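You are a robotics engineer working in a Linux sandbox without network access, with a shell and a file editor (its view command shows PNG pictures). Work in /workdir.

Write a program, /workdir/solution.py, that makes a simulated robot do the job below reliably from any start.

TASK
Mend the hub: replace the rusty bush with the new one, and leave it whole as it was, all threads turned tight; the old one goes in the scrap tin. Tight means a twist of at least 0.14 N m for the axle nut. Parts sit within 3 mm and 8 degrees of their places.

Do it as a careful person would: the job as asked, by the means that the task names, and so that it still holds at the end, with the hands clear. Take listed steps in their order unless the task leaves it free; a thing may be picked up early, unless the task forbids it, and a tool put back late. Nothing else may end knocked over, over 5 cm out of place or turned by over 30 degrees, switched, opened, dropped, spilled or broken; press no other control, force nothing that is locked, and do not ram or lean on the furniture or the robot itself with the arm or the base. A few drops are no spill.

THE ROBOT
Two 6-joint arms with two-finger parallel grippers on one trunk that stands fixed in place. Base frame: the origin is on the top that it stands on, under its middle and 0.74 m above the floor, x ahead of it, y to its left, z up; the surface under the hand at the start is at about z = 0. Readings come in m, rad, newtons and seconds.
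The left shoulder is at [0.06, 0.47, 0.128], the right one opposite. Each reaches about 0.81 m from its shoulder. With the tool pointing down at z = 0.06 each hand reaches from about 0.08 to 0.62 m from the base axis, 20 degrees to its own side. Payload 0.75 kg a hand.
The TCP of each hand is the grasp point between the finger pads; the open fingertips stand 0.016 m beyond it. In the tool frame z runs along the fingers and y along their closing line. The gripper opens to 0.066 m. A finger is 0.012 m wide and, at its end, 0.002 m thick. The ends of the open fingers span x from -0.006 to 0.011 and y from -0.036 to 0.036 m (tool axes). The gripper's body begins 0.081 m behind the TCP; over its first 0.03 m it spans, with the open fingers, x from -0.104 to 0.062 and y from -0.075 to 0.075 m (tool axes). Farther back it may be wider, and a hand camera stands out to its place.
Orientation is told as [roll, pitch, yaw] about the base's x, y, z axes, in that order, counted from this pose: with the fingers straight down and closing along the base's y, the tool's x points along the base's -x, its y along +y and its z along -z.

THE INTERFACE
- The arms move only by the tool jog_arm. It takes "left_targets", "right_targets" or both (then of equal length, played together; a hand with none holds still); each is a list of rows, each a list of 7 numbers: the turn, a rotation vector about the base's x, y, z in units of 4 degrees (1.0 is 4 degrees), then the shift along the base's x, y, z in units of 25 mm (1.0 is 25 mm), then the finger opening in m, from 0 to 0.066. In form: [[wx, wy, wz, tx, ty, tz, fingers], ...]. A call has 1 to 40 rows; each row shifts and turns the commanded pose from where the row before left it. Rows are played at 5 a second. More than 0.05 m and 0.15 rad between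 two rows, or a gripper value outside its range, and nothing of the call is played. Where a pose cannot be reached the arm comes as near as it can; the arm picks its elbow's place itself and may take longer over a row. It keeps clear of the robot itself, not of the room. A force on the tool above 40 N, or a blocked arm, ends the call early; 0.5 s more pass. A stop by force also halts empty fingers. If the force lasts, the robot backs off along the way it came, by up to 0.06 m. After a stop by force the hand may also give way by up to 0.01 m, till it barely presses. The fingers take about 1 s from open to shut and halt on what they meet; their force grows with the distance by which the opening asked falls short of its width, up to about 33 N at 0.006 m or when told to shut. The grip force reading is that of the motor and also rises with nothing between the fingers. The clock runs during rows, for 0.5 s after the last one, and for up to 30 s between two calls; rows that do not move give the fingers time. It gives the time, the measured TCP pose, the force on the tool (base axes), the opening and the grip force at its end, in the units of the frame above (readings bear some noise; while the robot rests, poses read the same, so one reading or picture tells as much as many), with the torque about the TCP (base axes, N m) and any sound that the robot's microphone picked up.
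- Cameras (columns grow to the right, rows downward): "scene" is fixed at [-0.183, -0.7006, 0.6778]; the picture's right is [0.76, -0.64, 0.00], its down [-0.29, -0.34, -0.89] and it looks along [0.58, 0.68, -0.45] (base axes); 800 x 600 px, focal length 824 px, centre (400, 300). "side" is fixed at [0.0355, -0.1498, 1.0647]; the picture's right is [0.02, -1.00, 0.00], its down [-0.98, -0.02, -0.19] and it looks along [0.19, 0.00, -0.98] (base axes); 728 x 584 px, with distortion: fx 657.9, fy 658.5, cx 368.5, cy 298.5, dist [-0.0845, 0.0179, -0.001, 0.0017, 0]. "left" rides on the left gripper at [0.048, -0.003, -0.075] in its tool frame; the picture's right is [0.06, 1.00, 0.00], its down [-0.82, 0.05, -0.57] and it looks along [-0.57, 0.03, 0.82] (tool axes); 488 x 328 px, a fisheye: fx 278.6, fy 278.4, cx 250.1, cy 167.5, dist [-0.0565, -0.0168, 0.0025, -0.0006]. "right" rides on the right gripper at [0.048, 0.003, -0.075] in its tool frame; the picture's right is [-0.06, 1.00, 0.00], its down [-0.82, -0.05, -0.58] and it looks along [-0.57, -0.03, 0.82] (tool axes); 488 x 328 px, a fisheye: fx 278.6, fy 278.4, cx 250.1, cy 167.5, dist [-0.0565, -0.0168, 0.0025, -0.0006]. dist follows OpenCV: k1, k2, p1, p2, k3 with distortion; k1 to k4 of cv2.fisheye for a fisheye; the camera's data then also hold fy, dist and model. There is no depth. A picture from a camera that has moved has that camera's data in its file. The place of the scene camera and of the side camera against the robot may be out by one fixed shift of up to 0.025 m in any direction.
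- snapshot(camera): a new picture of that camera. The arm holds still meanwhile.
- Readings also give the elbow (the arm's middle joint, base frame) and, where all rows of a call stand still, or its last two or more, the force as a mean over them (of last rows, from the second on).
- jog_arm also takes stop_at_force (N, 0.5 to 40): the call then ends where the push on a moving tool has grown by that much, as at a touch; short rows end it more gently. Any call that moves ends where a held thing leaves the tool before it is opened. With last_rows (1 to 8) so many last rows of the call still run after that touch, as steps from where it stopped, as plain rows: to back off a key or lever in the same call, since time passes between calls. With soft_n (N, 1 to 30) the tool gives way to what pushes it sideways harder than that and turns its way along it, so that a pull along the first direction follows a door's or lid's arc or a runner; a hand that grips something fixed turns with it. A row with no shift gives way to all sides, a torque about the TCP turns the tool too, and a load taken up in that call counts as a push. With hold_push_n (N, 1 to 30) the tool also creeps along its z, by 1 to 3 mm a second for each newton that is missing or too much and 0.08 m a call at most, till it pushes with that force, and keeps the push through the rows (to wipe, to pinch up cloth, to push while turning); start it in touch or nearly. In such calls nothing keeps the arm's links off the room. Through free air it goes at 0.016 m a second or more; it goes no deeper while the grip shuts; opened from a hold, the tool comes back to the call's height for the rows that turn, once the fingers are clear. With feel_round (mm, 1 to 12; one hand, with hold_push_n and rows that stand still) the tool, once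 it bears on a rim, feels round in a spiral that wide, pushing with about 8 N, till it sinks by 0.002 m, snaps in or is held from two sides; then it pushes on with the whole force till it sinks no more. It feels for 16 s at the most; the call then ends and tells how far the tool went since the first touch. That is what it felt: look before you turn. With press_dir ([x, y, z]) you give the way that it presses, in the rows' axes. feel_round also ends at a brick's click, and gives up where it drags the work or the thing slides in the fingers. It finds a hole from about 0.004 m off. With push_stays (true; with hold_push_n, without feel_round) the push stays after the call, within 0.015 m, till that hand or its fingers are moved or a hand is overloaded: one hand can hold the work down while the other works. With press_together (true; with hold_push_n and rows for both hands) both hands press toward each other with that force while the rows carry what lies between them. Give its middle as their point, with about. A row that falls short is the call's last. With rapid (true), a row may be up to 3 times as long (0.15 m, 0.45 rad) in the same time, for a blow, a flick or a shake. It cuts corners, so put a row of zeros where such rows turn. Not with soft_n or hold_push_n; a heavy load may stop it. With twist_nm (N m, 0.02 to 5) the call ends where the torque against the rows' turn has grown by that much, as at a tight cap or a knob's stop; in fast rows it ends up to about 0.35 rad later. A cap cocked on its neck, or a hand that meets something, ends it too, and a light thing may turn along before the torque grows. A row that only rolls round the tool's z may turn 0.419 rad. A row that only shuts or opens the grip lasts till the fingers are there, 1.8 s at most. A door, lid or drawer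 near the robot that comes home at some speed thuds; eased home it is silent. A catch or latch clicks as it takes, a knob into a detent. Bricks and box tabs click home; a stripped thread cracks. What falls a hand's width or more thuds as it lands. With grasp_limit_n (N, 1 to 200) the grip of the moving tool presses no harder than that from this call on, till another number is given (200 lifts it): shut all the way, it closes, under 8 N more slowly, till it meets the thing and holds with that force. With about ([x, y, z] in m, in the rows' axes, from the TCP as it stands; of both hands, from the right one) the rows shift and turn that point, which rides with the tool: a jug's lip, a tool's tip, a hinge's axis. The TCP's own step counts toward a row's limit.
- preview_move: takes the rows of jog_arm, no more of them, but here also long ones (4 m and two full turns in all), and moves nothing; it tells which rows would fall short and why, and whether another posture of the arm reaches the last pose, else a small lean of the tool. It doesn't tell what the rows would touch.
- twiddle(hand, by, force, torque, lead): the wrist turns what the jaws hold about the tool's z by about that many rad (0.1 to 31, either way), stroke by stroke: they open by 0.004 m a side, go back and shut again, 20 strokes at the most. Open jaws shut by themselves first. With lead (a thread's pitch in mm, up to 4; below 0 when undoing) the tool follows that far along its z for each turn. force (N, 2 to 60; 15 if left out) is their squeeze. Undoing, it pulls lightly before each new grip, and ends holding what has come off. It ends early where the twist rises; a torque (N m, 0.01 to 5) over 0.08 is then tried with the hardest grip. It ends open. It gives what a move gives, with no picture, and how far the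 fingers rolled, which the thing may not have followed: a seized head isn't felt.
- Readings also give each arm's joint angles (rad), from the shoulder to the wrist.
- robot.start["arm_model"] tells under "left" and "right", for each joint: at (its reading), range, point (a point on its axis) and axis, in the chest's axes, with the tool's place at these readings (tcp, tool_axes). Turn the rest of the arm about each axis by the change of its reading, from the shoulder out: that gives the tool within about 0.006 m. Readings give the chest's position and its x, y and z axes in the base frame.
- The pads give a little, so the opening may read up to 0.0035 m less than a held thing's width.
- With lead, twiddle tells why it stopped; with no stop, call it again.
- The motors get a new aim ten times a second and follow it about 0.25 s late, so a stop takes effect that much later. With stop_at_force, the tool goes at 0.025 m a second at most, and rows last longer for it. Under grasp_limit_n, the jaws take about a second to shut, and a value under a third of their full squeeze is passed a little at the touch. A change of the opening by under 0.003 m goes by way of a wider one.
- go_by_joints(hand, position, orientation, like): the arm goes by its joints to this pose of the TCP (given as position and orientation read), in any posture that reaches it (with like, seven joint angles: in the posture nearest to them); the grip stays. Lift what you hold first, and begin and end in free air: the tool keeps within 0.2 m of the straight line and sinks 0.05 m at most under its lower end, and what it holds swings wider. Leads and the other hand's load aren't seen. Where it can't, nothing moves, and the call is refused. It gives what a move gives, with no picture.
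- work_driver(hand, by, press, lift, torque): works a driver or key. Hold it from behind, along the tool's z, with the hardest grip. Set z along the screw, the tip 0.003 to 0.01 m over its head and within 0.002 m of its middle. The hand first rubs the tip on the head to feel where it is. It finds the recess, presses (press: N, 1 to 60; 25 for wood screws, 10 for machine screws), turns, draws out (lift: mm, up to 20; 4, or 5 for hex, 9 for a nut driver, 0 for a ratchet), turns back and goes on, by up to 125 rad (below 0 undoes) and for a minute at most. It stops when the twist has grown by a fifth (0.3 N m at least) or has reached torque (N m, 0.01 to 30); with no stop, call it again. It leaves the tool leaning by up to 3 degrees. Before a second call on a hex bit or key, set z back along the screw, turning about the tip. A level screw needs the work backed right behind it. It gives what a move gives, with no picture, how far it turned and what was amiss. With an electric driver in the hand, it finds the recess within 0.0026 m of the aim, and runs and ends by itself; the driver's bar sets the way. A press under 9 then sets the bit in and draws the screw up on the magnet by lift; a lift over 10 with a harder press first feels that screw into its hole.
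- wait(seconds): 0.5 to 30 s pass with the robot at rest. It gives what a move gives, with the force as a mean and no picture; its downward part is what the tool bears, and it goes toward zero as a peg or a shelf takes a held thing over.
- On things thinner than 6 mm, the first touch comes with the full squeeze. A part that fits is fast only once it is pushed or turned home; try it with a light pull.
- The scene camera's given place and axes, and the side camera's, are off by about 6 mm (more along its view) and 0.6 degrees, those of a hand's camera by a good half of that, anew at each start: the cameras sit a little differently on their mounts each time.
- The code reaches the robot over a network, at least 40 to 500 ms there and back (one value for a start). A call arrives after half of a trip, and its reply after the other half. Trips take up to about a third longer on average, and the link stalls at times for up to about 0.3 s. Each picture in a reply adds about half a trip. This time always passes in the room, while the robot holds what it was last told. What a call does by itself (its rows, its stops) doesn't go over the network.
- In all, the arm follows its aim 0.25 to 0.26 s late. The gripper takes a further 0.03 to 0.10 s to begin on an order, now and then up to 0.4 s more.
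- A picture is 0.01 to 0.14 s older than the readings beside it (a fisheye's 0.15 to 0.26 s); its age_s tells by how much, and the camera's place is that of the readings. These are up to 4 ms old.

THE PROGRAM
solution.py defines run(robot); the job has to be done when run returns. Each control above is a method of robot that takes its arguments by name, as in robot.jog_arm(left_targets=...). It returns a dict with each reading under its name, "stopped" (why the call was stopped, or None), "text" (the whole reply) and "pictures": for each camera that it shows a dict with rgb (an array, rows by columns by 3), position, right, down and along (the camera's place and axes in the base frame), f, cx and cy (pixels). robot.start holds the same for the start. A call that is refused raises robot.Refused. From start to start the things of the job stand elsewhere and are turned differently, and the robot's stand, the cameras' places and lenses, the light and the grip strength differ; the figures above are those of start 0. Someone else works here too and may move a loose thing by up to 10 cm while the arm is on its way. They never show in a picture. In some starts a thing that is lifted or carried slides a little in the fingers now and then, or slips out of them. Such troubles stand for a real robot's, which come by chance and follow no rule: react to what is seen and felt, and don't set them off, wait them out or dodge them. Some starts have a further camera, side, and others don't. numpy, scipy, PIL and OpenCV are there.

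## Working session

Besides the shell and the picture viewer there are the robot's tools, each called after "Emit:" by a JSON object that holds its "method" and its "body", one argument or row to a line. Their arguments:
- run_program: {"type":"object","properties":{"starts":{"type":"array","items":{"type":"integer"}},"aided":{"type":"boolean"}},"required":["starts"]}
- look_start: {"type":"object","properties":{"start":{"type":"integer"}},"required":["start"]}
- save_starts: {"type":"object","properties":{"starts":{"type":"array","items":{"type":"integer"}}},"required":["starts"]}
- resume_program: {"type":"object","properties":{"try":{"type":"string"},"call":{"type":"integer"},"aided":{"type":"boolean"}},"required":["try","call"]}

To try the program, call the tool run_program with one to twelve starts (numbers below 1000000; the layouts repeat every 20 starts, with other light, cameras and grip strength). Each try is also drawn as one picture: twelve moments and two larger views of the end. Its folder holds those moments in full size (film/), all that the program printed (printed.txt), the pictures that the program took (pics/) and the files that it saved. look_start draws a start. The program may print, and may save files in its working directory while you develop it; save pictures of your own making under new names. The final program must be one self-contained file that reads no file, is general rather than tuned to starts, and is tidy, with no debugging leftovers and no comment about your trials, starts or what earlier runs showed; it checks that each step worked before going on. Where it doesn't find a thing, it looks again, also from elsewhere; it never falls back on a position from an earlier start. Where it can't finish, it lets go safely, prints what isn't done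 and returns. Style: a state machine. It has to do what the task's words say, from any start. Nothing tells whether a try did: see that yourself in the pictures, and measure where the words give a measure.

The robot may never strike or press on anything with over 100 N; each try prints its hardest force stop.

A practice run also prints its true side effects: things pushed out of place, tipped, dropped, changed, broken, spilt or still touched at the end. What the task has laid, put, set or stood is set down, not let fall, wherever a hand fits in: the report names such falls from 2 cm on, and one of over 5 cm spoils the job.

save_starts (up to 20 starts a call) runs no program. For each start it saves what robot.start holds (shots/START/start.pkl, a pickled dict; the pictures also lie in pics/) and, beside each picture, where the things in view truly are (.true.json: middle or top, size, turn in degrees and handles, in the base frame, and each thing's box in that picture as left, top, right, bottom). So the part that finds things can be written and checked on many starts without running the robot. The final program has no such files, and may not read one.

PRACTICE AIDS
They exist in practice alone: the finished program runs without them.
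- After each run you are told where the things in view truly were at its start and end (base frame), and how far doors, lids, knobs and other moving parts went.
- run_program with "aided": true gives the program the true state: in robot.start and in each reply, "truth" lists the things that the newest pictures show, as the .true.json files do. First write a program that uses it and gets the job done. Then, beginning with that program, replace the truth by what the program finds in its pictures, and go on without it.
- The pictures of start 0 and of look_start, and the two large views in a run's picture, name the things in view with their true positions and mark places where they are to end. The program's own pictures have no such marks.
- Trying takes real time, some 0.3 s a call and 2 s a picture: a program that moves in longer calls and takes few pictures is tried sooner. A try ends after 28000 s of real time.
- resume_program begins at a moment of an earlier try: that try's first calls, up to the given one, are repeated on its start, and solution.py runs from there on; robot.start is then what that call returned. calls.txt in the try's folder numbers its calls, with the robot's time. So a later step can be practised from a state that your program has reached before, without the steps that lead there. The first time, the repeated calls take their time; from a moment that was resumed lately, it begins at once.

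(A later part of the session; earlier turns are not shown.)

```bash
cd /workdir; wc -l src/*.py; cat src/e_bench.py
```

```text
  130 src/a_base.py
  151 src/b_cam.py
  266 src/c_models.py
  365 src/c_parts.py
  250 src/d_arm.py
   87 src/dev.py
  168 src/e_bench.py
  361 src/f_hands.py
  291 src/g_job.py
 2069 total


def fence(frame, length, width, radius, top):
    """The four sides of a rectangle round a frame's origin, as obstacles."""
    corners = frame.place(np.array([(1, 1, 0), (1, -1, 0), (-1, -1, 0), (-1, 1, 0)]) * [length, width, 0] / 2)
    return [(a, b, radius, top) for a, b in zip(corners, np.roll(corners, 1, 0))]


class Bench:
    """What is known about the things on the bench, and which poses of a hand they allow."""

    def __init__(self):
        self.parts = Nut(), Spacer(), Sprocket(), RustyBush(), NewBush()
        self.nut, self.spacer, self.sprocket, self.rusty, self.bush = self.parts
        self.hub = self.tin = self.socket = None

    def bush_seat(self, k):
        return Fit(at_height(self.hub.place(seat_of(k)), BUSH_TOP), self.hub.R)

    def seat(self, part):
        if part.entry == BUSH_TOP:
            return self.bush_seat(self.socket)
        return Fit(at_height(self.hub.p, part.top), self.hub.R)

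    def obstacles(self, without):
        """Upright slabs with round ends, as (one end, other end, radius, top)."""
        columns, fences = [(np.zeros(3), 0.07, 0.25)], []
        if self.hub:
            fences += fence(self.hub, 0.116, 0.116, 0.012, STAND_TOP)
            columns += [(self.hub.p, radius, top) for radius, top in (
                (0.066, 0.078), (0.057, HUB_TOP), (0.016, BUSH_TOP), (0.006, AXLE_TOP))]
            columns += [(self.bush_seat(k).p, 0.013, BUSH_TOP) for k in range(4) if k != self.socket]
        if self.tin:
            fences += fence(self.tin, 0.106, 0.082, 0.004, 0.024 if self.tin in without else 0.046)
        for part in self.parts:
            if part.pose and part not in without:
                middle, summit = part.middle(part.pose), part.summit(part.pose)
                columns += [(middle, part.radius, summit - part.boss), (middle, part.width / 2, summit)]
        return fences + [(p, p, radius, top) for p, radius, top in columns]

    def overlap(self, points, margin, without=()):
        """How far the points would have to rise to be over all that lies within margin."""
        depth = -1.0
        for a, b, radius, top in self.obstacles(without):
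            along, offset = (b - a)[:2], points[:, :2] - a[:2]
            share = np.clip(offset @ along / (along @ along + 1e-12), 0, 1)
            near = np.linalg.norm(offset - share[:, None] * along, axis=1) < radius + margin
            depth = max(depth, (top - points[near, 2]).max(initial=-1))
        return depth

    def in_tin(self, part):
        x, y, _ = np.abs(self.tin.inverse().place(at_height(part.middle(part.pose), TIN_TOP)))
        return x < 0.055 and y < 0.042

    def has_room(self, part, fit):
        """Whether the part can be where it seems to be, with nothing else known to be there."""
        foot = max(fit.place(part.hull())[:, 2].min() + 0.005, STAND_TOP + 0.001)
        return NEAR < fit.p[0] < FAR and (part is self.sprocket or fit.askew
                                          or self.overlap(at_height(part.middle(fit), foot)[None], 0.003, [part]) < 0)

    def allows(self, arm, part, tool, lift, stretch, margin=MARGIN):
        """Whether the arm reaches a pose and the one so far over it, with the hand clear, both open and shut on the part.

        With no margin the hand may graze things, and the fingers' backs may nudge the tin aside.
        """
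        over, without = tool.shifted(UP * lift), [part] + [self.tin] * (margin <= 0)
        return (max(arm.stretch(tool), arm.stretch(over)) < stretch and tool.place(BODY)[:, 2].min() > 0.022
                and all(self.overlap(tool.place(hand_points(opening)), min(margin, most), without) < -0.001
                        for opening, most in ((part.opening, MARGIN), (part.width, 0.003)))
                and arm.joints(tool.shifted(UP * -0.02)) is not None and arm.joints(over) is not None)

    def spin(self, arm, part, pose, hold, spins, lift):
        """The pose, turned by one of the spins so that the arm can put the part there; None if none will do."""
        bearing = arm.kin.bearing(pose.p)
        for spin in sorted(spins, key=lambda spin: abs(wrap((pose @ hold.inverse()).yaw + spin - np.pi - bearing))):
            if self.allows(arm, part, (pose.spun(spin) @ hold.inverse()).shifted(UP * 0.005), lift - 0.005, part.stretch):
                return pose.spun(spin)
        return None

    def lift_height(self, part):
        """How far the part has to go straight up from where it is."""
        if part.pose.p[2] > HUB_TOP and apart(part.pose.p, self.seat(part).p) < 0.01:
            return max(part.rise(part.pose), 0.015)
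        return 0.03

    def hold(self, arm, part, for_hub, leans=None, margin=MARGIN):
        """The most upright way to take the part where it stands, that also serves at its seat if asked; or None."""
        ahead = arm.kin.bearing(part.pose.p) - part.pose.yaw
        ways = [(yaw, lean) for yaw in np.arange(0, 2 * np.pi - 0.01, part.period or 10 * DEG)
                for lean in np.array(leans or range(-20, part.lean + 1, 2)) * DEG]
        seat = self.seat(part)
        for yaw, lean in sorted(ways, key=lambda way: max(way[1], -1.3 * way[1]) + 0.1 * abs(wrap(way[0] - ahead))):
            hold = part.hold(yaw, lean)
            if self.allows(arm, part, part.pose @ hold.inverse(), self.lift_height(part), part.stretch - 0.003, margin) and (
                    not for_hub or self.spin(arm, part, seat, hold, part.spins(), part.rise(seat) + 0.004)):
                return hold
        return None

    def lying_hold(self, arm, part, margin):
        """The best way to get at the lying part, which also settles what end counts as its top; or None."""
        ends = part.ends(part.pose, arm.kin.bearing(part.pose.p))
        ways = [(rank + 4 * (end is ends[1]), way, end) for end in ends
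                for rank, way in enumerate(product(part.lying_yaws, part.lying_leans))]
        for _, (yaw, lean), end in sorted(ways, key=lambda way: way[0]):
            hold = part.lying_hold(yaw * DEG, lean * DEG)
            if self.allows(arm, part, end @ hold.inverse(), 0.04, part.stretch, margin):
                part.pose = end
                return hold
        return None

    def putting(self, arm, spot, tilts=None):
        """The held part's pose on the spot: tipped as asked; else upright, or so that it rights itself, or lying."""
        part = arm.part
        axis = unit(np.cross(UP, arm.hold.R[2]) + 1e-9)
        for tilt in np.array(tilts or [0, 8, 16, 24, 30] + [90] * part.pose.lies) * DEG:
            pose = Fit(spot, turn(axis * tilt))
            pose = pose.shifted(at_height(spot - part.middle(pose), spot[2] - pose.place(part.hull())[:, 2].min()))
            pose = self.spin(arm, part, pose, arm.hold, np.arange(0, 360, 10) * DEG, 0.03)
            if pose:
                return pose
        raise Setback(f'the {arm.name} arm cannot put the {part.name} down there')

    def viewpoint(self, arm, point, distance, yaw=None, slant=0.0):
        """A pose of the tool that shows the point from about that distance, leaning by about slant; or None."""
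        aside = (10 if arm.part else 22) * DEG
        sight = np.array([-np.sin(aside), 0, np.cos(aside)])
        for farther in np.arange(0, 0.15, 0.02):
            for lean in sorted(np.arange(-35, 50, 5) * DEG, key=lambda lean: abs(lean - slant)):
                R = tool_axes(arm.kin.bearing(point) if yaw is None else yaw, lean)
                pose = Fit(point - R @ (arm.mount.p + sight * (distance + farther)), R)
                points = pose.place(arm.points())
                if (arm.stretch(pose) < 0.95 and apart(pose.p, arm.kin.shoulder) > 0.2 and points[:, 2].min() > 0.105
                        and arm.joints(pose) is not None and self.overlap(points, 0.015, [arm.part]) < -0.012):
                    return pose
        return None

    def route(self, arm, goal):
        """Poses that lead to the goal over everything between, and no higher. A held part is carried low."""
        points = arm.points()
        way = [arm.tool] + [arm.pose(q) for q in arm.line(arm.q, goal, 0.02)]
        needed = []
        for pose in way:
            if arm.part:
                pose = Fit(at_height(pose.p, min(arm.tool.p[2], goal.p[2])), pose.R)
            for _ in range(2):
                placed = pose.place(points)
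                rise = max(0, self.overlap(placed, 0.02, [arm.part]) + 0.015, 0.06 - placed[:, 2].min())
                pose = arm.within_reach(pose.shifted(UP * rise))
            needed.append(pose.p[2])
        needed = np.max([needed[:1] + needed[:-1], needed, needed[1:] + needed[-1:]], axis=0)
        heights = np.minimum(np.maximum.accumulate(needed), np.maximum.accumulate(needed[::-1])[::-1])
        return [arm.within_reach(Fit(at_height(pose.p, z), pose.R)) for pose, z in zip(way, heights)] + [goal]

    def free_spot(self, arms, part, view, centre):
        """The place near centre that these arms reach, where the picture shows bare ground and nothing known is near."""
        places, doubt = bare_places(view, centre, part.radius * 0.6 + 0.014)
        usable = (places[:, 0] > 0.15) & (places[:, 0] < 0.44 - part.radius)
        usable &= np.linalg.norm((places - self.hub.p)[:, :2], axis=1) > 0.095 + part.radius + part.room
        for arm in arms:
            usable &= np.abs(np.linalg.norm((places - arm.kin.shoulder)[:, :2], axis=1) - 0.395) < 0.155
        for other in self.parts:
            if other is not part and other.spot is not None:
                usable &= np.linalg.norm((places - other.spot)[:, :2], axis=1) > other.radius + part.radius + 0.04
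        cost = doubt + 1.5 * np.linalg.norm((places - centre)[:, :2], axis=1)
        for k in np.argsort(cost):
            if usable[k] and self.overlap(places[k:k + 1], part.radius + part.room, [part]) <= 0:
                return places[k]
        return None
```

```bash
cd /workdir; cat src/g_job.py; cat build.sh; cat src/dev.py
```

```text
class Job(Hands):
    """The state machine. Each state does one step, checks it and names the next state.

    After a setback the hands are freed and the same state begins anew, from what is then found on the bench.
    """

    def __init__(self, robot):
        super().__init__(robot)
        self.wrench, self.setbacks = None, 0

    def survey(self):
        for arm in self.arms:
            arm.go_home()
        self.find_hub()
        for arm in (self.right, self.left):
            self.visit_hub(arm)
        self.wrench = self.nearest_arms(self.hub.p)[0]
        return 'find_loose_things'

    def find_hub(self):
        for y in (0, 0.15, -0.15):
            point = np.array([0.34, y, PLATE])
            fits, _ = self.sprocket.scan(self.look_at(self.right, point, 0.25), PLATE - self.sprocket.height, point, 0.16)
            if best(fits).share > SURE - 0.1:
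                fit = self.sprocket.locate(self.look_at(self.right, best(fits).p, 0.19), best(fits), 0.02)
                note('hub', best(fits).share, fit.share, fit.p)
                if fit.share > SURE:
                    self.hub = Fit(at_height(fit.p, PLATE), about_z(fit.yaw))
                    self.right.correct(fit, self.hub)
                    for part in (self.nut, self.spacer, self.sprocket):
                        part.pose, part.seated = self.seat(part), True
                    return
        raise Setback('the hub is nowhere to be seen')

    def find_loose_things(self):
        self.find_tin(self.left)
        self.find(self.bush)
        self.choose_spot(self.right, self.sprocket)
        return 'take_off_nut'

    def sight_nut(self, view):
        """Note how high the nut sits on the axle and how it is turned, if the picture shows that well."""
        fit = self.nut.on_axle(view, self.hub.p)
        note('nut', round(fit.share, 2), np.round((fit.p - at_height(self.hub.p, 0.15)) * 1000, 1), round(fit.yaw / DEG))
        if fit.share > 0.45:
            self.nut.pose = Fit(at_height(self.hub.p, fit.p[2]), about_z(fit.yaw))

    def nut_height(self):
        return self.nut.pose.p[2] - self.nut.height - NUT_SEAT

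    def wrench_pose(self, arm, roll):
        """A grip on the nut's flats with the last joint at most that far rolled, anticlockwise from above."""
        bearing = arm.kin.bearing(self.hub.p)
        yaw = bearing + roll - np.sign(roll) * self.nut.period / 2
        yaw += wrap(self.nut.pose.yaw - yaw, self.nut.period)
        depth = self.nut.depth + np.clip(self.nut_height(), 0, 0.002)
        return arm.within_reach(Fit(self.nut.pose.p + UP * (TIP - depth), tool_axes(yaw)), self.nut.stretch)

    def reach_for_nut(self, arm):
        """Bring the fingers round the nut, unless they are there."""
        if apart(arm.tool.p, self.hub.p) < 0.01 and arm.tool.p[2] < self.nut.pose.p[2] + 0.012:
            return
        self.sight_nut(self.visit_hub(arm))
        arm.fingers(0.036)
        self.travel(arm, arm.within_reach(self.wrench_pose(arm, 0.5).shifted(UP * 0.016)))
        self.sight_nut(self.sight_hub(arm, arm.look()))
        arm.move(self.wrench_pose(arm, 0.5), speed=0.006)

    def grip_nut(self, arm, roll):
        """With the fingers round the nut: open, roll back and shut on its flats."""
        arm.fingers(0.036)
        arm.roll(roll - np.sign(roll) * 0.2 - arm.rolled)
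        self.sight_nut(self.sight_hub(arm, arm.look()))
        for within in (0.7 * MM, 1.7 * MM):
            arm.settle(self.wrench_pose(arm, roll), within, 4)
        note('grip', change(arm.tool, self.wrench_pose(arm, roll)))
        self.shut_on(arm, self.nut)

    def turn_nut(self, arm, angle, step=0.4, **options):
        """Turn the gripped nut anticlockwise from above; tells whether it went all the way."""
        before = arm.rolled
        done = arm.roll(angle, step, **options)
        turned = arm.rolled - before
        height = np.clip(self.nut.pose.p[2] + PITCH * turned / (2 * np.pi), NUT_SEAT + self.nut.height, self.nut.top + 0.001)
        self.nut.pose = Fit(at_height(self.hub.p, height), self.nut.pose.spun(turned).R)
        return done

    def unscrew_nut(self, arm):
        """Give the nut as many turns as its thread needs, and more while it does not come."""
        self.reach_for_nut(arm)
        needed = (NUT_FREE + 0.0008 - NUT_SEAT - self.nut_height()) / PITCH * 2 * np.pi
        for _ in range(4):
            while needed > 0:
                self.grip_nut(arm, -ROLL)
                needed -= ROLL - arm.rolled
                self.turn_nut(arm, ROLL - arm.rolled)
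            self.grip_nut(arm, 0.5)
            if self.lift(arm, self.nut):
                return
            needed = 3 * np.pi
        raise Setback('the nut does not come off')

    def take_off(self, arm, part):
        """Get the part off the hub and onto the bench."""
        if not part.seated:
            self.find(part)
        if part.pose.p[2] > HUB_TOP:
            self.choose_spot(arm, part)
            if part is self.nut and part.seated:
                self.unscrew_nut(arm)
            else:
                self.take(part, [arm])
            self.park(arm)

    def take_off_nut(self):
        self.take_off(self.wrench, self.nut)
        return 'take_off_spacer'

    def take_off_spacer(self):
        self.take_off(self.wrench, self.spacer)
        return 'take_off_sprocket'

    def take_off_sprocket(self):
        self.take_off(self.right, self.sprocket)
        return 'find_rusty_bush'

    def find_rusty_bush(self):
        view = self.visit_hub(self.left)
        shares = [rust(view, self.bush_seat(k).p) for k in range(4)]
        note('rust', np.round(shares, 2))
        if max(shares) < sorted(shares)[-2] + 0.1:
            raise Setback('no bush shows as rusty')
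        self.socket = int(np.argmax(shares))
        self.rusty.pose, self.rusty.seated = self.seat(self.rusty), True
        return 'scrap_rusty_bush'

    def scrap_rusty_bush(self):
        """Carry it low, and let go only over the tin's floor. The state ends when the bush shows in the tin."""
        arm, rusty = self.left, self.rusty
        view = self.find_tin(arm)
        if not rusty.seated:
            if holds_rust(view, self.tin):
                rusty.pose = rusty.standing(at_height(self.tin.p, BOARD))
            else:
                self.find(rusty)
            if self.in_tin(rusty):
                return 'fit_new_bush'
        self.take(rusty, [arm])
        for _ in range(4):
            rusty.spot = at_height(self.tin.p, BOARD)
            view = self.hover(arm, rusty.spot, 0.044)
            share = tin_scores(view, redness(view), grid(self.tin.p, 0.008, 0.004), self.tin.yaw, 0.3).max()
            note('tin under', round(share, 2))
            if share > SURE:
                break
            self.find_tin(arm)
        self.set_down(arm, at_height(self.tin.p, BOARD))
        return 'scrap_rusty_bush'

    def fit(self, part):
        """Get the part from the bench onto its seat."""
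        if not part.seated:
            self.find(part)
        if part.seated:
            return
        arms = [self.right] if part is self.sprocket else self.nearest_arms(self.seat(part).p)
        arm = self.take(part, arms, for_hub=True)
        self.insert(arm)
        self.check_seat(arm, part)
        if not part.seated:
            raise Setback(f'the {part.name} does not show on its seat')

    def fit_new_bush(self):
        self.fit(self.bush)
        return 'fit_sprocket'

    def fit_sprocket(self):
        self.fit(self.sprocket)
        return 'fit_spacer'

    def fit_spacer(self):
        self.fit(self.spacer)
        return 'fit_nut'

    def fit_nut(self):
        self.fit(self.nut)
        self.reach_for_nut(self.wrench)
        return 'run_nut_down' if self.nut_height() > 0.0025 else 'lay_nut_down'

    def lay_nut_down(self):
        """A nut that slides over the thread is the wrong way up. From its side it can be tipped onto its other face."""
        arm, nut = self.wrench, self.nut
        if nut.seated:
            self.choose_spot(arm, nut)
            self.reach_for_nut(arm)
            self.grip_nut(arm, 0.5)
            if not self.lift(arm, nut):
                return 'run_nut_down'
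            self.park(arm)
        else:
            self.find(nut)
        hold = self.hold(arm, nut, False, [-34]) or self.hold(arm, nut, False, [-30])
        if hold and not nut.pose.lies:
            self.grab(arm, nut, hold)
            self.set_down(arm, nut.spot, [86, 82, 78, 74, 70])
        return 'fit_nut'

    def run_nut_down(self):
        arm = self.wrench
        self.reach_for_nut(arm)
        for _ in range(12):
            self.grip_nut(arm, ROLL)
            if not self.turn_nut(arm, -ROLL - arm.rolled, 0.3, twist_nm=0.12):
                if self.nut_height() < 0.003:
                    return 'tighten_nut'
                self.grip_nut(arm, -ROLL)
                self.turn_nut(arm, ROLL - arm.rolled)
        if self.nut_height() < 0.0025:
            arm.fingers(0.036)
            return 'lay_nut_down'
        raise Setback('the nut does not run down')

    def tighten_nut(self):
        """Turn in small steps till the twist is well over what is asked, or the flats begin to prise the fingers open."""
        arm = self.wrench
        self.reach_for_nut(arm)
        self.grip_nut(arm, 1.5)
        gap, twists = arm.gap, []
        while len(twists) < 40 and arm.gap < gap + 0.0014 and sum(twists[-3:]) < 3 * 0.24:
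            self.turn_nut(arm, -0.04)
            twists.append(arm.twist)
        note('twists', np.round(twists, 2))
        arm.fingers(0.036)
        arm.rise(0.025)
        self.sight_nut(self.visit_hub(arm))
        if np.mean(twists[-4:]) < 0.18 or self.nut_height() > 0.003:
            raise Setback('the nut is not tight')
        return 'withdraw'

    def withdraw(self):
        for arm in self.arms:
            self.send_home(arm)
        return 'done'

    def free_hands(self):
        """Put down what a hand still holds, note where a part was lost, and lift the open fingers clear."""
        for arm in self.arms:
            part = arm.part
            if part and arm.holds(part):
                arm.rise(0.01)
                if self.setbacks > 1 and part is not self.sprocket:
                    self.choose_spot(arm, part)
                self.set_down(arm, part.spot)
            elif part:
                part.pose = part.standing(at_height(arm.tool.p, BOARD / 2), (arm.tool @ arm.hold).yaw)
                part.seated, arm.part = False, None
            if arm.opening < 0.03:
                arm.fingers(arm.gap + 0.016)
            if arm.tool.p[2] < 0.2:
                arm.rise(0.025)

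    def work(self, state='survey'):
        troubled = False
        for _ in range(45):
            if state == 'done' or self.setbacks > 6:
                break
            try:
                if troubled:
                    self.free_hands()
                troubled = False
                checkpoint(self, state)
                state, self.setbacks = getattr(self, state)(), 0
            except (Setback, ValueError, cv2.error) as setback:
                say(f'{state}: {setback}')
                self.setbacks, troubled = self.setbacks + 1, True
        if state != 'done':
            self.give_up(state)

    def give_up(self, state):
        print(f'The hub is not mended: the step "{state.replace("_", " ")}" and those after it are not done.')
        for step in (self.free_hands, self.withdraw):
            try:
                step()
            except Setback as setback:
                print(setback)


def run(robot):
    Job(robot).work()
cd /workdir
cat src/[a-g]_*.py src/dev.py > solution.py
[ -n "$1" ] && echo "RESUME = $1" >> solution.py
[ -n "$2" ] && cat $2 >> solution.py
python3 -c "import solution"


import pickle, os
np.set_printoptions(precision=4, suppress=True, linewidth=200)
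RESUME = None
_look = Arm.look
_n = [0]
def _dev_look(self):
    v = _look(self)
    d = {k: x for k, x in v.__dict__.items() if k in ('focal', 'middle', 'dist', 'p', 'R')}
    d['clear'] = np.packbits(v.clear)
    pr = lambda f: f and (f.p, f.R)
    pickle.dump(dict(view=d, arm=self.name, tool=pr(self.tool), hold=pr(self.hold) if self.part else None, part=getattr(self.part, 'name', None), q=self.q, state={k: x for k, x in self.rig.state.items() if k not in ('pictures', 'text', 'arm_model')}, shift=self.shift, offsets=self.offsets, mount=pr(self.mount),
                     hub=pr(_job[0].hub), socket=_job[0].socket, poses={p.name: pr(p.pose) for p in _job[0].parts}), open(f'snap{_n[0]:03d}.pkl', 'wb'))
    cv2.imwrite(f'snap{_n[0]:03d}.png', v.rgb[..., ::-1]); v.number = _n[0]; _n[0] += 1
    return v
Arm.look = _dev_look
_call = Rig.call
_c = [0]
_job = [None]
def angles(R): return np.round(np.degrees(Rotation.from_matrix(R @ FINGERS_DOWN).as_euler('xyz')), 1)
def change(a, b): return f'{np.round((a.p - b.p) * 1000, 1)} {np.round(turn_vector(a.R @ b.R.T) / DEG, 1)}'
def _dev_call(self, control, **a):
    r = _call(self, control, **a); _c[0] += 1
    h = a.get('hand') or a.get('camera') or ('left' if 'left_targets' in a else 'right')
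    if h not in ('left', 'right'): h = 'left'
    s = self.state; arm = getattr(self, h)
    extra = {k: v for k, v in r.items() if not k.startswith(('left', 'right', 'chest', 'stops so')) and k not in ('stopped', 'text', 'time', 'pictures', 'truth', 'taken')}
    with open('trace.txt', 'a') as f:
        if control == 'snapshot': print(_c[0], f'snap{_n[0]}', h[0], file=f)
        else: print(_c[0], f"{s['time']:.0f}", h[0], np.round(arm.tool.p * 1000, 1), angles(arm.tool.R), 'F', np.round(s[h + '_contact_force']).astype(int), 'Tz', s[h + '_torque'][2], 'gap', round(s[h + '_finger_gap'] * 1000, 1),
              {k: v for k, v in a.items() if 'targets' not in k and k not in ('hand', 'camera', 'position', 'orientation')} or '', (r.get('stopped') or '')[:90], extra or '', 'OUT OF REACH ' + r['text'][-300:] if 'out of reach' in r['text'] else '', file=f)
    return r
Rig.call = _dev_call
_follow = Arm.follow
def _dev_follow(self, path, free=True):
    d = dict(call=_c[0] + 1, arm=self.name, before=self.q, path=np.array(path), bias=self.bias.copy(), free=free, part=getattr(self.part, 'name', None), goal=self.pose(path[-1]).p)
    r = _follow(self, path, free)
    d.update(after=self.q, p=self.tool.p, F=self.value('contact_force'), T=self.value('torque'), done=r)
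    with open('moves.pkl', 'ab') as f: pickle.dump(d, f)
    return r
Arm.follow = _dev_follow
def note(*a):
    with open('trace.txt', 'a') as f: print('   #', *a, file=f)
def say(*a):
    print(f'[{_c[0]}]', *a); note(*a)
    import sys, traceback
    if sys.exc_info()[0] not in (None, Setback): print('BUG', traceback.format_exc())
_init = Job.__init__
def _dev_init(self, robot):
    _init(self, robot); _job[0] = self
Job.__init__ = _dev_init
def _pack(job):
    pr = lambda f: f and (f.p, f.R)
    plain = lambda o: {k: (('fit', pr(v)) if isinstance(v, Fit) else ('part', job.parts.index(v)) if isinstance(v, Part) else ('arm', v.name) if isinstance(v, Arm) else ('raw', v))
                       for k, v in o.__dict__.items() if not isinstance(v, (Rig, Kinematics, Shape, tuple))}
    return dict(job=plain(job), parts=[{k: v for k, v in plain(p).items() if k in ('pose', 'seated', 'spot')} for p in job.parts], arms=[plain(a) for a in job.arms], start=job.rig._start, c=_c[0], n=_n[0])
def _unpack(job, d):
    def put(o, items):
        for k, (kind, v) in items.items():
            setattr(o, k, Fit(*v) if kind == 'fit' else job.parts[v] if kind == 'part' else getattr(job, v) if kind == 'arm' else v)
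    put(job, d['job'])
    for o, items in zip(job.parts + job.arms, d['parts'] + d['arms']): put(o, items)
    _c[0], _n[0] = d['c'], d['n']
def checkpoint(job, state):
    _job[0] = job
    note('=====', state, 'at call', _c[0])
    d = _pack(job); d['state'] = state
    pickle.dump(d, open(f'ck{_c[0]:04d}_{state}.pkl', 'wb'))
def run(robot):
    if RESUME:
        import glob
        d = pickle.load(open(glob.glob(f'/workdir/runs/{RESUME[0]}*/ck{RESUME[1]:04d}_*.pkl')[0], 'rb'))
        class Proxy:
            start = d['start']
            def __getattr__(self, k): return getattr(robot, k)
        job = Job(Proxy()); job.rig._start = d['start']; _unpack(job, d)
        job.rig.state.update(robot.start)
        for a in job.arms: a.update()
        _job[0] = job
        if 'experiment' in globals(): return experiment(job)
        return job.work(RESUME[2] if len(RESUME) > 2 else d['state'])
    job = Job(robot); job.rig._start = dict(robot.start); _job[0] = job
    job.rig._start['pictures'] = {k: v for k, v in robot.start['pictures'].items() if k in ('left', 'right')}
    note('mount', job.left.mount.share, job.right.mount.share)
    if 'experiment' in globals(): return experiment(job)
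    job.work()
```

```bash
cd /workdir; cat src/f_hands.py
```

```text
class Eyes(Bench):
    """Moving about and looking."""

    def __init__(self, robot):
        super().__init__()
        self.rig = Rig(robot)
        self.arms = self.left, self.right = self.rig.left, self.rig.right

    def nearest_arms(self, point):
        return sorted(self.arms, key=lambda arm: apart(arm.kin.shoulder, point))

    def other(self, arm):
        return self.left if arm is self.right else self.right

    def send_home(self, arm):
        if apart(arm.tool.p, arm.home.p) > 0.06 or arm.tool.p[2] < arm.home.p[2] - 0.06:
            arm.move(*self.route(arm, arm.home))

    def travel(self, arm, goal):
        self.send_home(self.other(arm))
        if apart(arm.tool.p, goal.p) < 0.012 and np.linalg.norm(turn_vector(goal.R @ arm.tool.R.T)) < 0.2:
            arm.move(goal, speed=0.015)
        else:
            arm.move(*self.route(arm, goal))

    def look(self, arm):
        """A picture; it tells anew how a held part sits in the fingers, and then leaves that part out."""
        view = arm.look()
        part = arm.part
        if part:
            fit = part.in_hand(view, arm.tool, arm.hold)
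            note('in hand', part.name, round(fit.share, 2), change(fit, arm.tool @ arm.hold))
            if fit.share > SURE - 0.1:
                arm.hold = arm.tool.inverse() @ fit
            arm.hold.share = fit.share
            view.cover((arm.tool @ arm.hold).place(part.hull()))
        return view

    def look_at(self, arm, point, distance, *way):
        """A picture of the point; empty fingers open wide to be out of its way."""
        if not arm.part:
            arm.opening = OPEN
        pose = self.viewpoint(arm, point, distance, *way)
        if not pose:
            raise Setback(f'the {arm.name} arm cannot look at {np.round(point, 2)}')
        self.travel(arm, pose)
        return self.look(arm)

    def sight_hub(self, arm, view, close=True):
        """Correct the arm, and the picture's place, by where the picture shows the hub."""
        radius = 0.006 if close else 0.025
        if self.sprocket.seated:
            true = self.hub
            seen = find_sprocket(view, true, radius, (2 if close else 6) * DEG, 12 * DEG)
        else:
            true = Fit(at_height(self.hub.p, BUSH_TOP), self.hub.R)
            empty = None if self.rusty.seated or self.bush.seated else self.socket
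            shape = hub_shape(self.socket if self.rusty.seated else None, empty)
            seen = find_bare_hub(view, true, shape, radius, 0.008 if close else 0.04)
        note('hub', round(seen.share, 2), change(seen, true))
        if seen.share < SURE - 0.05 * (not close):
            if close:
                return self.sight_hub(arm, view, False)
            raise Setback('the hub does not show as it should')
        arm.correct(seen, true)
        arm.register(view)
        return view

    def look_at_hub(self, arm):
        return self.look_at(arm, at_height(self.hub.p, PLATE), 0.17)

    def visit_hub(self, arm):
        return self.sight_hub(arm, self.look_at_hub(arm), close=False)

    def check_seat(self, arm, part):
        """Look whether the part sits on the hub, and tell the picture."""
        view = self.look_at_hub(arm)
        if part is not self.sprocket:
            self.sight_hub(arm, view, close=False)
        part.seated = part.sits(view, self.seat(part))
        if part.seated:
            part.pose = self.seat(part)
        return view

    def recognise(self, part, view, guess, radius):
        """Whether the picture shows the part near the guess; notes its pose if so."""
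        fit = part.locate(view, guess, radius)
        note('recognise', part.name, round(fit.share, 2), change(fit, guess))
        sideways = fit.lies and not fit.faces(view)
        rivals = [] if sideways or part is self.sprocket else {self.nut, self.spacer, self.bush} - {part}
        if (fit.share < SURE - 0.1 * sideways or not self.has_room(part, fit) or not part.coloured(view, fit)
                or any(other.locate(view, fit, 0.002).share > fit.share + 0.05 for other in rivals)):
            return False
        part.pose = fit if fit.askew else part.resting(fit)
        return True

    def confirm(self, part, guess):
        """Whether a close look at the guess shows the part; best from where nothing stands in between."""
        looks = []
        for arm in self.nearest_arms(guess.p):
            for end, way in part.aspects(guess, arm.kin.bearing(guess.p)):
                pose = self.viewpoint(arm, end.p, 0.18, *way)
                if pose:
                    looks.append((self.overlap(np.linspace(end.p, pose.place(arm.mount.p), 40), 0, [part]) > 0, arm, end, way))
        if not looks or sum(apart(guess.p, place) < 0.015 for place in part.missed) > 1:
            return False
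        _, arm, end, way = min(looks, key=lambda look: look[0])
        return self.recognise(part, self.look_at(arm, end.p, 0.18, *way), end, 0.015)

    def sweep(self, centre, distance, arms=None):
        """Pictures of the bench with the points that they aim at: at centre, then farther and farther round it."""
        points = [np.array([x, y, BOARD / 2]) for x in (0.18, 0.36) for y in np.arange(-0.42, 0.43, 0.14)]
        points.sort(key=lambda p: apart(p, centre) + 0.2 * (self.nearest_arms(p) != self.nearest_arms(centre)))
        for point in [at_height(centre, BOARD / 2)] + points:
            arm = (arms or self.nearest_arms(point))[0]
            if self.viewpoint(arm, point, distance):
                yield point, self.look_at(arm, point, distance)

    def pick_out(self, part, view, level, centre, radius):
        """Whether one of the likely things in the picture turns out to be the part."""
        if level < HUB_TOP and part is not self.sprocket:
            view.cover(np.vstack([circle(0.057, z, 24, self.hub.p)[0] for z in (0.04, HUB_TOP)] + [at_height(self.hub.p, AXLE_TOP)]))
        standing, lying = part.scan(view, level, centre, radius)
        note('scan', np.round(centre, 2), [(np.round(f.p, 3), round(float(f.share), 2)) for f in standing + lying])
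        likely = [distinct([fit for fit in fits if fit.share > least and self.has_room(part, fit) and part.coloured(view, fit)], 2, 0.025)
                  for fits, least in ((standing, SURE - 0.05), (lying, 0.3))]
        return any(self.confirm(part, fit) for fit in distinct(sum(likely, []), 3, 0))

    def find_on_hub(self, part):
        """Whether a lost part turns up on its seat or elsewhere on the hub."""
        view = self.check_seat(self.nearest_arms(self.hub.p)[0], part)
        stuck = isinstance(part, Bush) and part.stuck(view, self.seat(part))
        if stuck:
            part.pose, part.seated = stuck, False
        return stuck or part.seated or self.pick_out(part, view, PLATE if self.sprocket.seated else HUB_TOP, self.hub.p, 0.07)

    def find(self, part):
        """Look for a loose part where it was, then farther and farther round there."""
        last = part.pose
        centre = last.p if last else self.hub.p + [-0.1, 0.16, 0]
        if not (last and self.confirm(part, last)
                or apart(centre, self.hub.p) < 0.1 and self.find_on_hub(part)
                or any(self.pick_out(part, view, BOARD / 2, point, 0.17) for point, view in self.sweep(centre, 0.25))):
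            part.missed.clear()
            raise Setback(f'the {part.name} is nowhere to be seen')
        if part is self.sprocket and not part.seated and abs(wrap(part.pose.yaw - last.yaw)) > np.pi / 2:
            part.pose = part.pose.spun(np.pi)

    def find_tin(self, arm):
        """Look for the tin, and tell the picture that shows it. A held part hides some of it."""
        least = 0.45 if arm.part else 0.7
        for point, view in self.sweep(self.tin.p if self.tin else self.hub.p + [-0.03, 0.2, 0], 0.27, [arm]):
            tin = find_tin(view, least)
            if tin and apart(tin.p, point) > 0.015:
                view = self.look_at(arm, tin.p, 0.27)
                tin = find_tin(view, least)
            if tin:
                self.tin = tin
                note('tin', tin.p, round(tin.yaw / DEG))
                return view
        raise Setback('the scrap tin is nowhere to be seen')

    def choose_spot(self, arm, part, for_both=False):
        """Look for bare ground to park the part on, where this arm or both arms reach it; else keep the spot it has."""
        centres = [self.hub.p + [x, y * arm.side, 0] for x, y in ((-0.06, 0.24), (-0.12, 0.1), (-0.06, 0.36))]
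        for centre in centres * (not for_both) + [(0.19, 0.0)]:
            centre = at_height(centre, BOARD / 2)
            spot = self.free_spot(self.arms if for_both else [arm], part, self.look_at(arm, centre, 0.34), centre)
            note('spot', part.name, spot)
            if spot is not None:
                part.spot = spot
                return
        if for_both or part.spot is None or self.overlap(part.spot[None], part.radius + 0.02, [part]) > 0:
            raise Setback(f'there is no room to park the {part.name}')


class Hands(Eyes):
    """Taking and putting."""

    def close_in(self, arm, part, hold):
        """Bring the open fingers round the part, by sight."""
        arm.fingers(part.opening)
        grip = part.pose @ hold.inverse()
        over = UP * (part.summit(part.pose) + 0.008 - grip.place(UP * TIP)[2])
        self.travel(arm, grip.shifted(over))
        for _ in range(4):
            view = arm.look()
            if part.seated:
                self.sight_hub(arm, view)
            elif not self.recognise(part, view, part.pose, 0.012):
                part.missed.append(part.pose.p)
                raise Setback(f'the {part.name} is no longer where it was')
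            grip = part.pose @ hold.inverse()
            if arm.near(grip.shifted(over), 3 * MM):
                break
            arm.move(grip.shifted(over), speed=0.015)
        arm.move(grip, speed=0.006)
        arm.settle(grip, 1 * MM, 3)

    def shut_on(self, arm, part):
        arm.fingers(0)
        least, most = (-0.0048, 0.0045) if part.pose.lies else (-0.0035, 0.001)
        if not least < arm.gap - part.width < most:
            raise Setback(f'the fingers did not shut on the {part.name}')

    def lift(self, arm, part):
        """Lift the gripped part clear; tells whether it came."""
        grip = arm.tool
        arm.part, arm.hold = part, grip.inverse() @ part.pose
        arm.hold.p[1] -= part.middle(arm.hold)[1]
        for height, lag in ((0.01, 0.008), (self.lift_height(part), 0.012)):
            arm.move(grip.shifted(UP * height), speed=0.006, free=False)
            note('lift', round((grip.p[2] + height - arm.tool.p[2]) * 1000, 1), arm.value('contact_force'))
            if arm.tool.p[2] < grip.p[2] + height - lag or part is self.nut and arm.upthrust < -10:
                arm.move(grip, speed=0.006, free=False)
                arm.part = None
                return False
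        part.seated = False
        self.look(arm)
        return True

    def grab(self, arm, part, hold):
        if part.seated or part is self.sprocket and part.pose.p[2] < HUB_TOP:
            self.visit_hub(arm)
        self.close_in(arm, part, hold)
        self.shut_on(arm, part)
        if not self.lift(arm, part):
            raise Setback(f'the {part.name} does not come')

    def tip_over(self, arm, part, hold):
        """Draw the fingertips over a lying part from behind, so that it falls on the end that faces the camera."""
        self.close_in(arm, part, hold)
        arm.fingers(0.004)
        way = part.pose.R[:, 2]
        arm.move(arm.tool.shifted(way * 0.022 + UP * 0.008), speed=0.004, free=False)
        arm.rise(0.025)
        part.pose = part.standing(part.pose.p + way * 0.01 - UP * part.width / 2)
        self.find(part)

    def stand_up(self, part):
        """Take a lying part with the hand leaning one way, and put it down with the hand leaning the other way."""
        if self.in_tin(part):
            self.recognise(part, self.find_tin(self.left), part.pose, 0.02)
        for margin, arm in product((MARGIN, 0, -0.003), self.nearest_arms(part.pose.p)):
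            hold = self.lying_hold(arm, part, margin) if part.pose.lies else self.hold(arm, part, False, range(-54, 27, 4), margin)
            if hold and part is self.nut:
                return self.tip_over(arm, part, hold)
            if hold:
                self.choose_spot(arm, part)
                self.grab(arm, part, hold)
                return self.park(arm)
        raise Setback(f'no arm can take the lying {part.name}')

    def pass_over(self, arm, part):
        """Have this arm bring the part within reach of the other."""
        hold = self.hold(arm, part, False)
        if not hold:
            raise Setback(f'no arm can take the {part.name}')
        self.choose_spot(arm, part, for_both=True)
        self.grab(arm, part, hold)
        self.park(arm)

    def take(self, part, arms, for_hub=False):
        """Take the part with that of these arms which has to lean least, and tell which."""
        for _ in range(5):
            if part.pose.lies or part.pose.askew:
                self.stand_up(part)
                continue
            ways = [(arm, hold) for arm in arms for hold in [self.hold(arm, part, for_hub)] if hold]
            if not ways:
                self.pass_over(self.other(arms[0]), part)
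                continue
            arm, hold = max(ways, key=lambda way: round(way[1].tilt, 2))
            if part.pose.p[2] < HUB_TOP:
                part.spot = part.pose.p - UP * part.height
            self.grab(arm, part, hold)
            return arm
        raise Setback(f'the {part.name} does not get into a good place for taking')

    def lower(self, arm, goal, beyond):
        """Go straight down till something bears the hand, or so far beyond the goal; tells the height over the goal."""
        slack = arm.slack()
        for height in np.arange(arm.tool.p[2] - goal.p[2], -beyond - 2 * slack, -0.6 * slack)[1:]:
            done = arm.move(goal.shifted(UP * height), speed=0.005, free=False)
            if not done or arm.tool.p[2] - goal.p[2] - height > slack or arm.upthrust > 10:
                break
        arm.move(arm.tool.shifted(UP * 0.001), free=False)
        note('lowered', change(arm.tool, goal))
        return arm.tool.p[2] - goal.p[2]

    def let_go(self, arm):
        part = arm.part
        part.pose = part.resting(arm.tool @ arm.hold)
        arm.part = None
        arm.fingers(part.width + 0.016)
        arm.rise(part.summit(part.pose) + 0.012 - arm.tool.place(UP * TIP)[2])

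    def hover(self, arm, spot, height, tilts=None):
        """Bring the held part so high over the spot, and look."""
        self.travel(arm, (self.putting(arm, spot, tilts) @ arm.hold.inverse()).shifted(UP * height))
        return self.look(arm)

    def set_down(self, arm, spot, tilts=None):
        self.hover(arm, spot, 0.022, tilts)
        goal = self.putting(arm, spot, tilts) @ arm.hold.inverse()
        height = self.lower(arm, goal, 0.03)
        if height > 0.012:
            height = self.lower(arm, goal, 0.03)
        if not -0.03 < height < 0.019:
            raise Setback(f'the {arm.part.name} found no footing')
        self.let_go(arm)

    def park(self, arm):
        part = arm.part
        self.set_down(arm, part.spot)
        if not self.recognise(part, arm.look(), part.pose, 0.012):
            self.find(part)

    def line_up(self, arm, pose, over):
        """Bring the held part over this pose on the hub, by sight; tells the tool's pose that puts it there."""
        for _ in range(4):
            view = self.look(arm)
            if arm.hold.share <= SURE - 0.1:
                raise Setback(f'the {arm.part.name} does not sit well in the fingers')
            if arm.part is not self.sprocket:
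                self.sight_hub(arm, view)
            goal = pose @ arm.hold.inverse()
            if arm.near(goal.shifted(over), 1.5 * MM):
                break
            arm.settle(goal.shifted(over), tries=2)
        arm.settle(goal.shifted(over))
        return goal

    def insert(self, arm):
        """Put the held part on its seat and let go. Where it stands up on an edge, try a little aside or turned."""
        part = arm.part
        over = UP * part.rise(self.seat(part))
        seat = aim = self.spin(arm, part, self.seat(part), arm.hold, part.spins(), over[2])
        if not seat:
            raise Setback(f'the {part.name} is held the wrong way for its seat')
        self.travel(arm, (seat @ arm.hold.inverse()).shifted(over))
        outward = about_z(arm.kin.bearing(seat.p))
        for attempt, aside in enumerate(((-2, 0), (2, 0), (0, 2), (0, -2), (-4, 0), (4, 0), (0, 0))):
            goal = self.line_up(arm, aim, over)
            height = self.lower(arm, goal, 0.004)
            if height < 0.007 and part is self.nut:
                self.sight_hub(arm, self.look(arm))
                height = (arm.tool @ arm.hold).p[2] - seat.p[2]
                note('seen height', round(height * 1000, 1))
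            if height < 0.005:
                self.let_go(arm)
                part.pose, part.seated = seat, True
                return
            arm.move(goal.shifted(over), speed=0.008, free=False)
            if part is self.sprocket and height < 0.03:
                aim = Fit(aim.p, seat.R).spun((-1) ** attempt * (attempt // 2 + 1) * 3 * DEG)
            else:
                aim = seat.shifted(outward[:, :2] @ aside * MM)
        raise Setback(f'the {part.name} does not go onto its seat')
```

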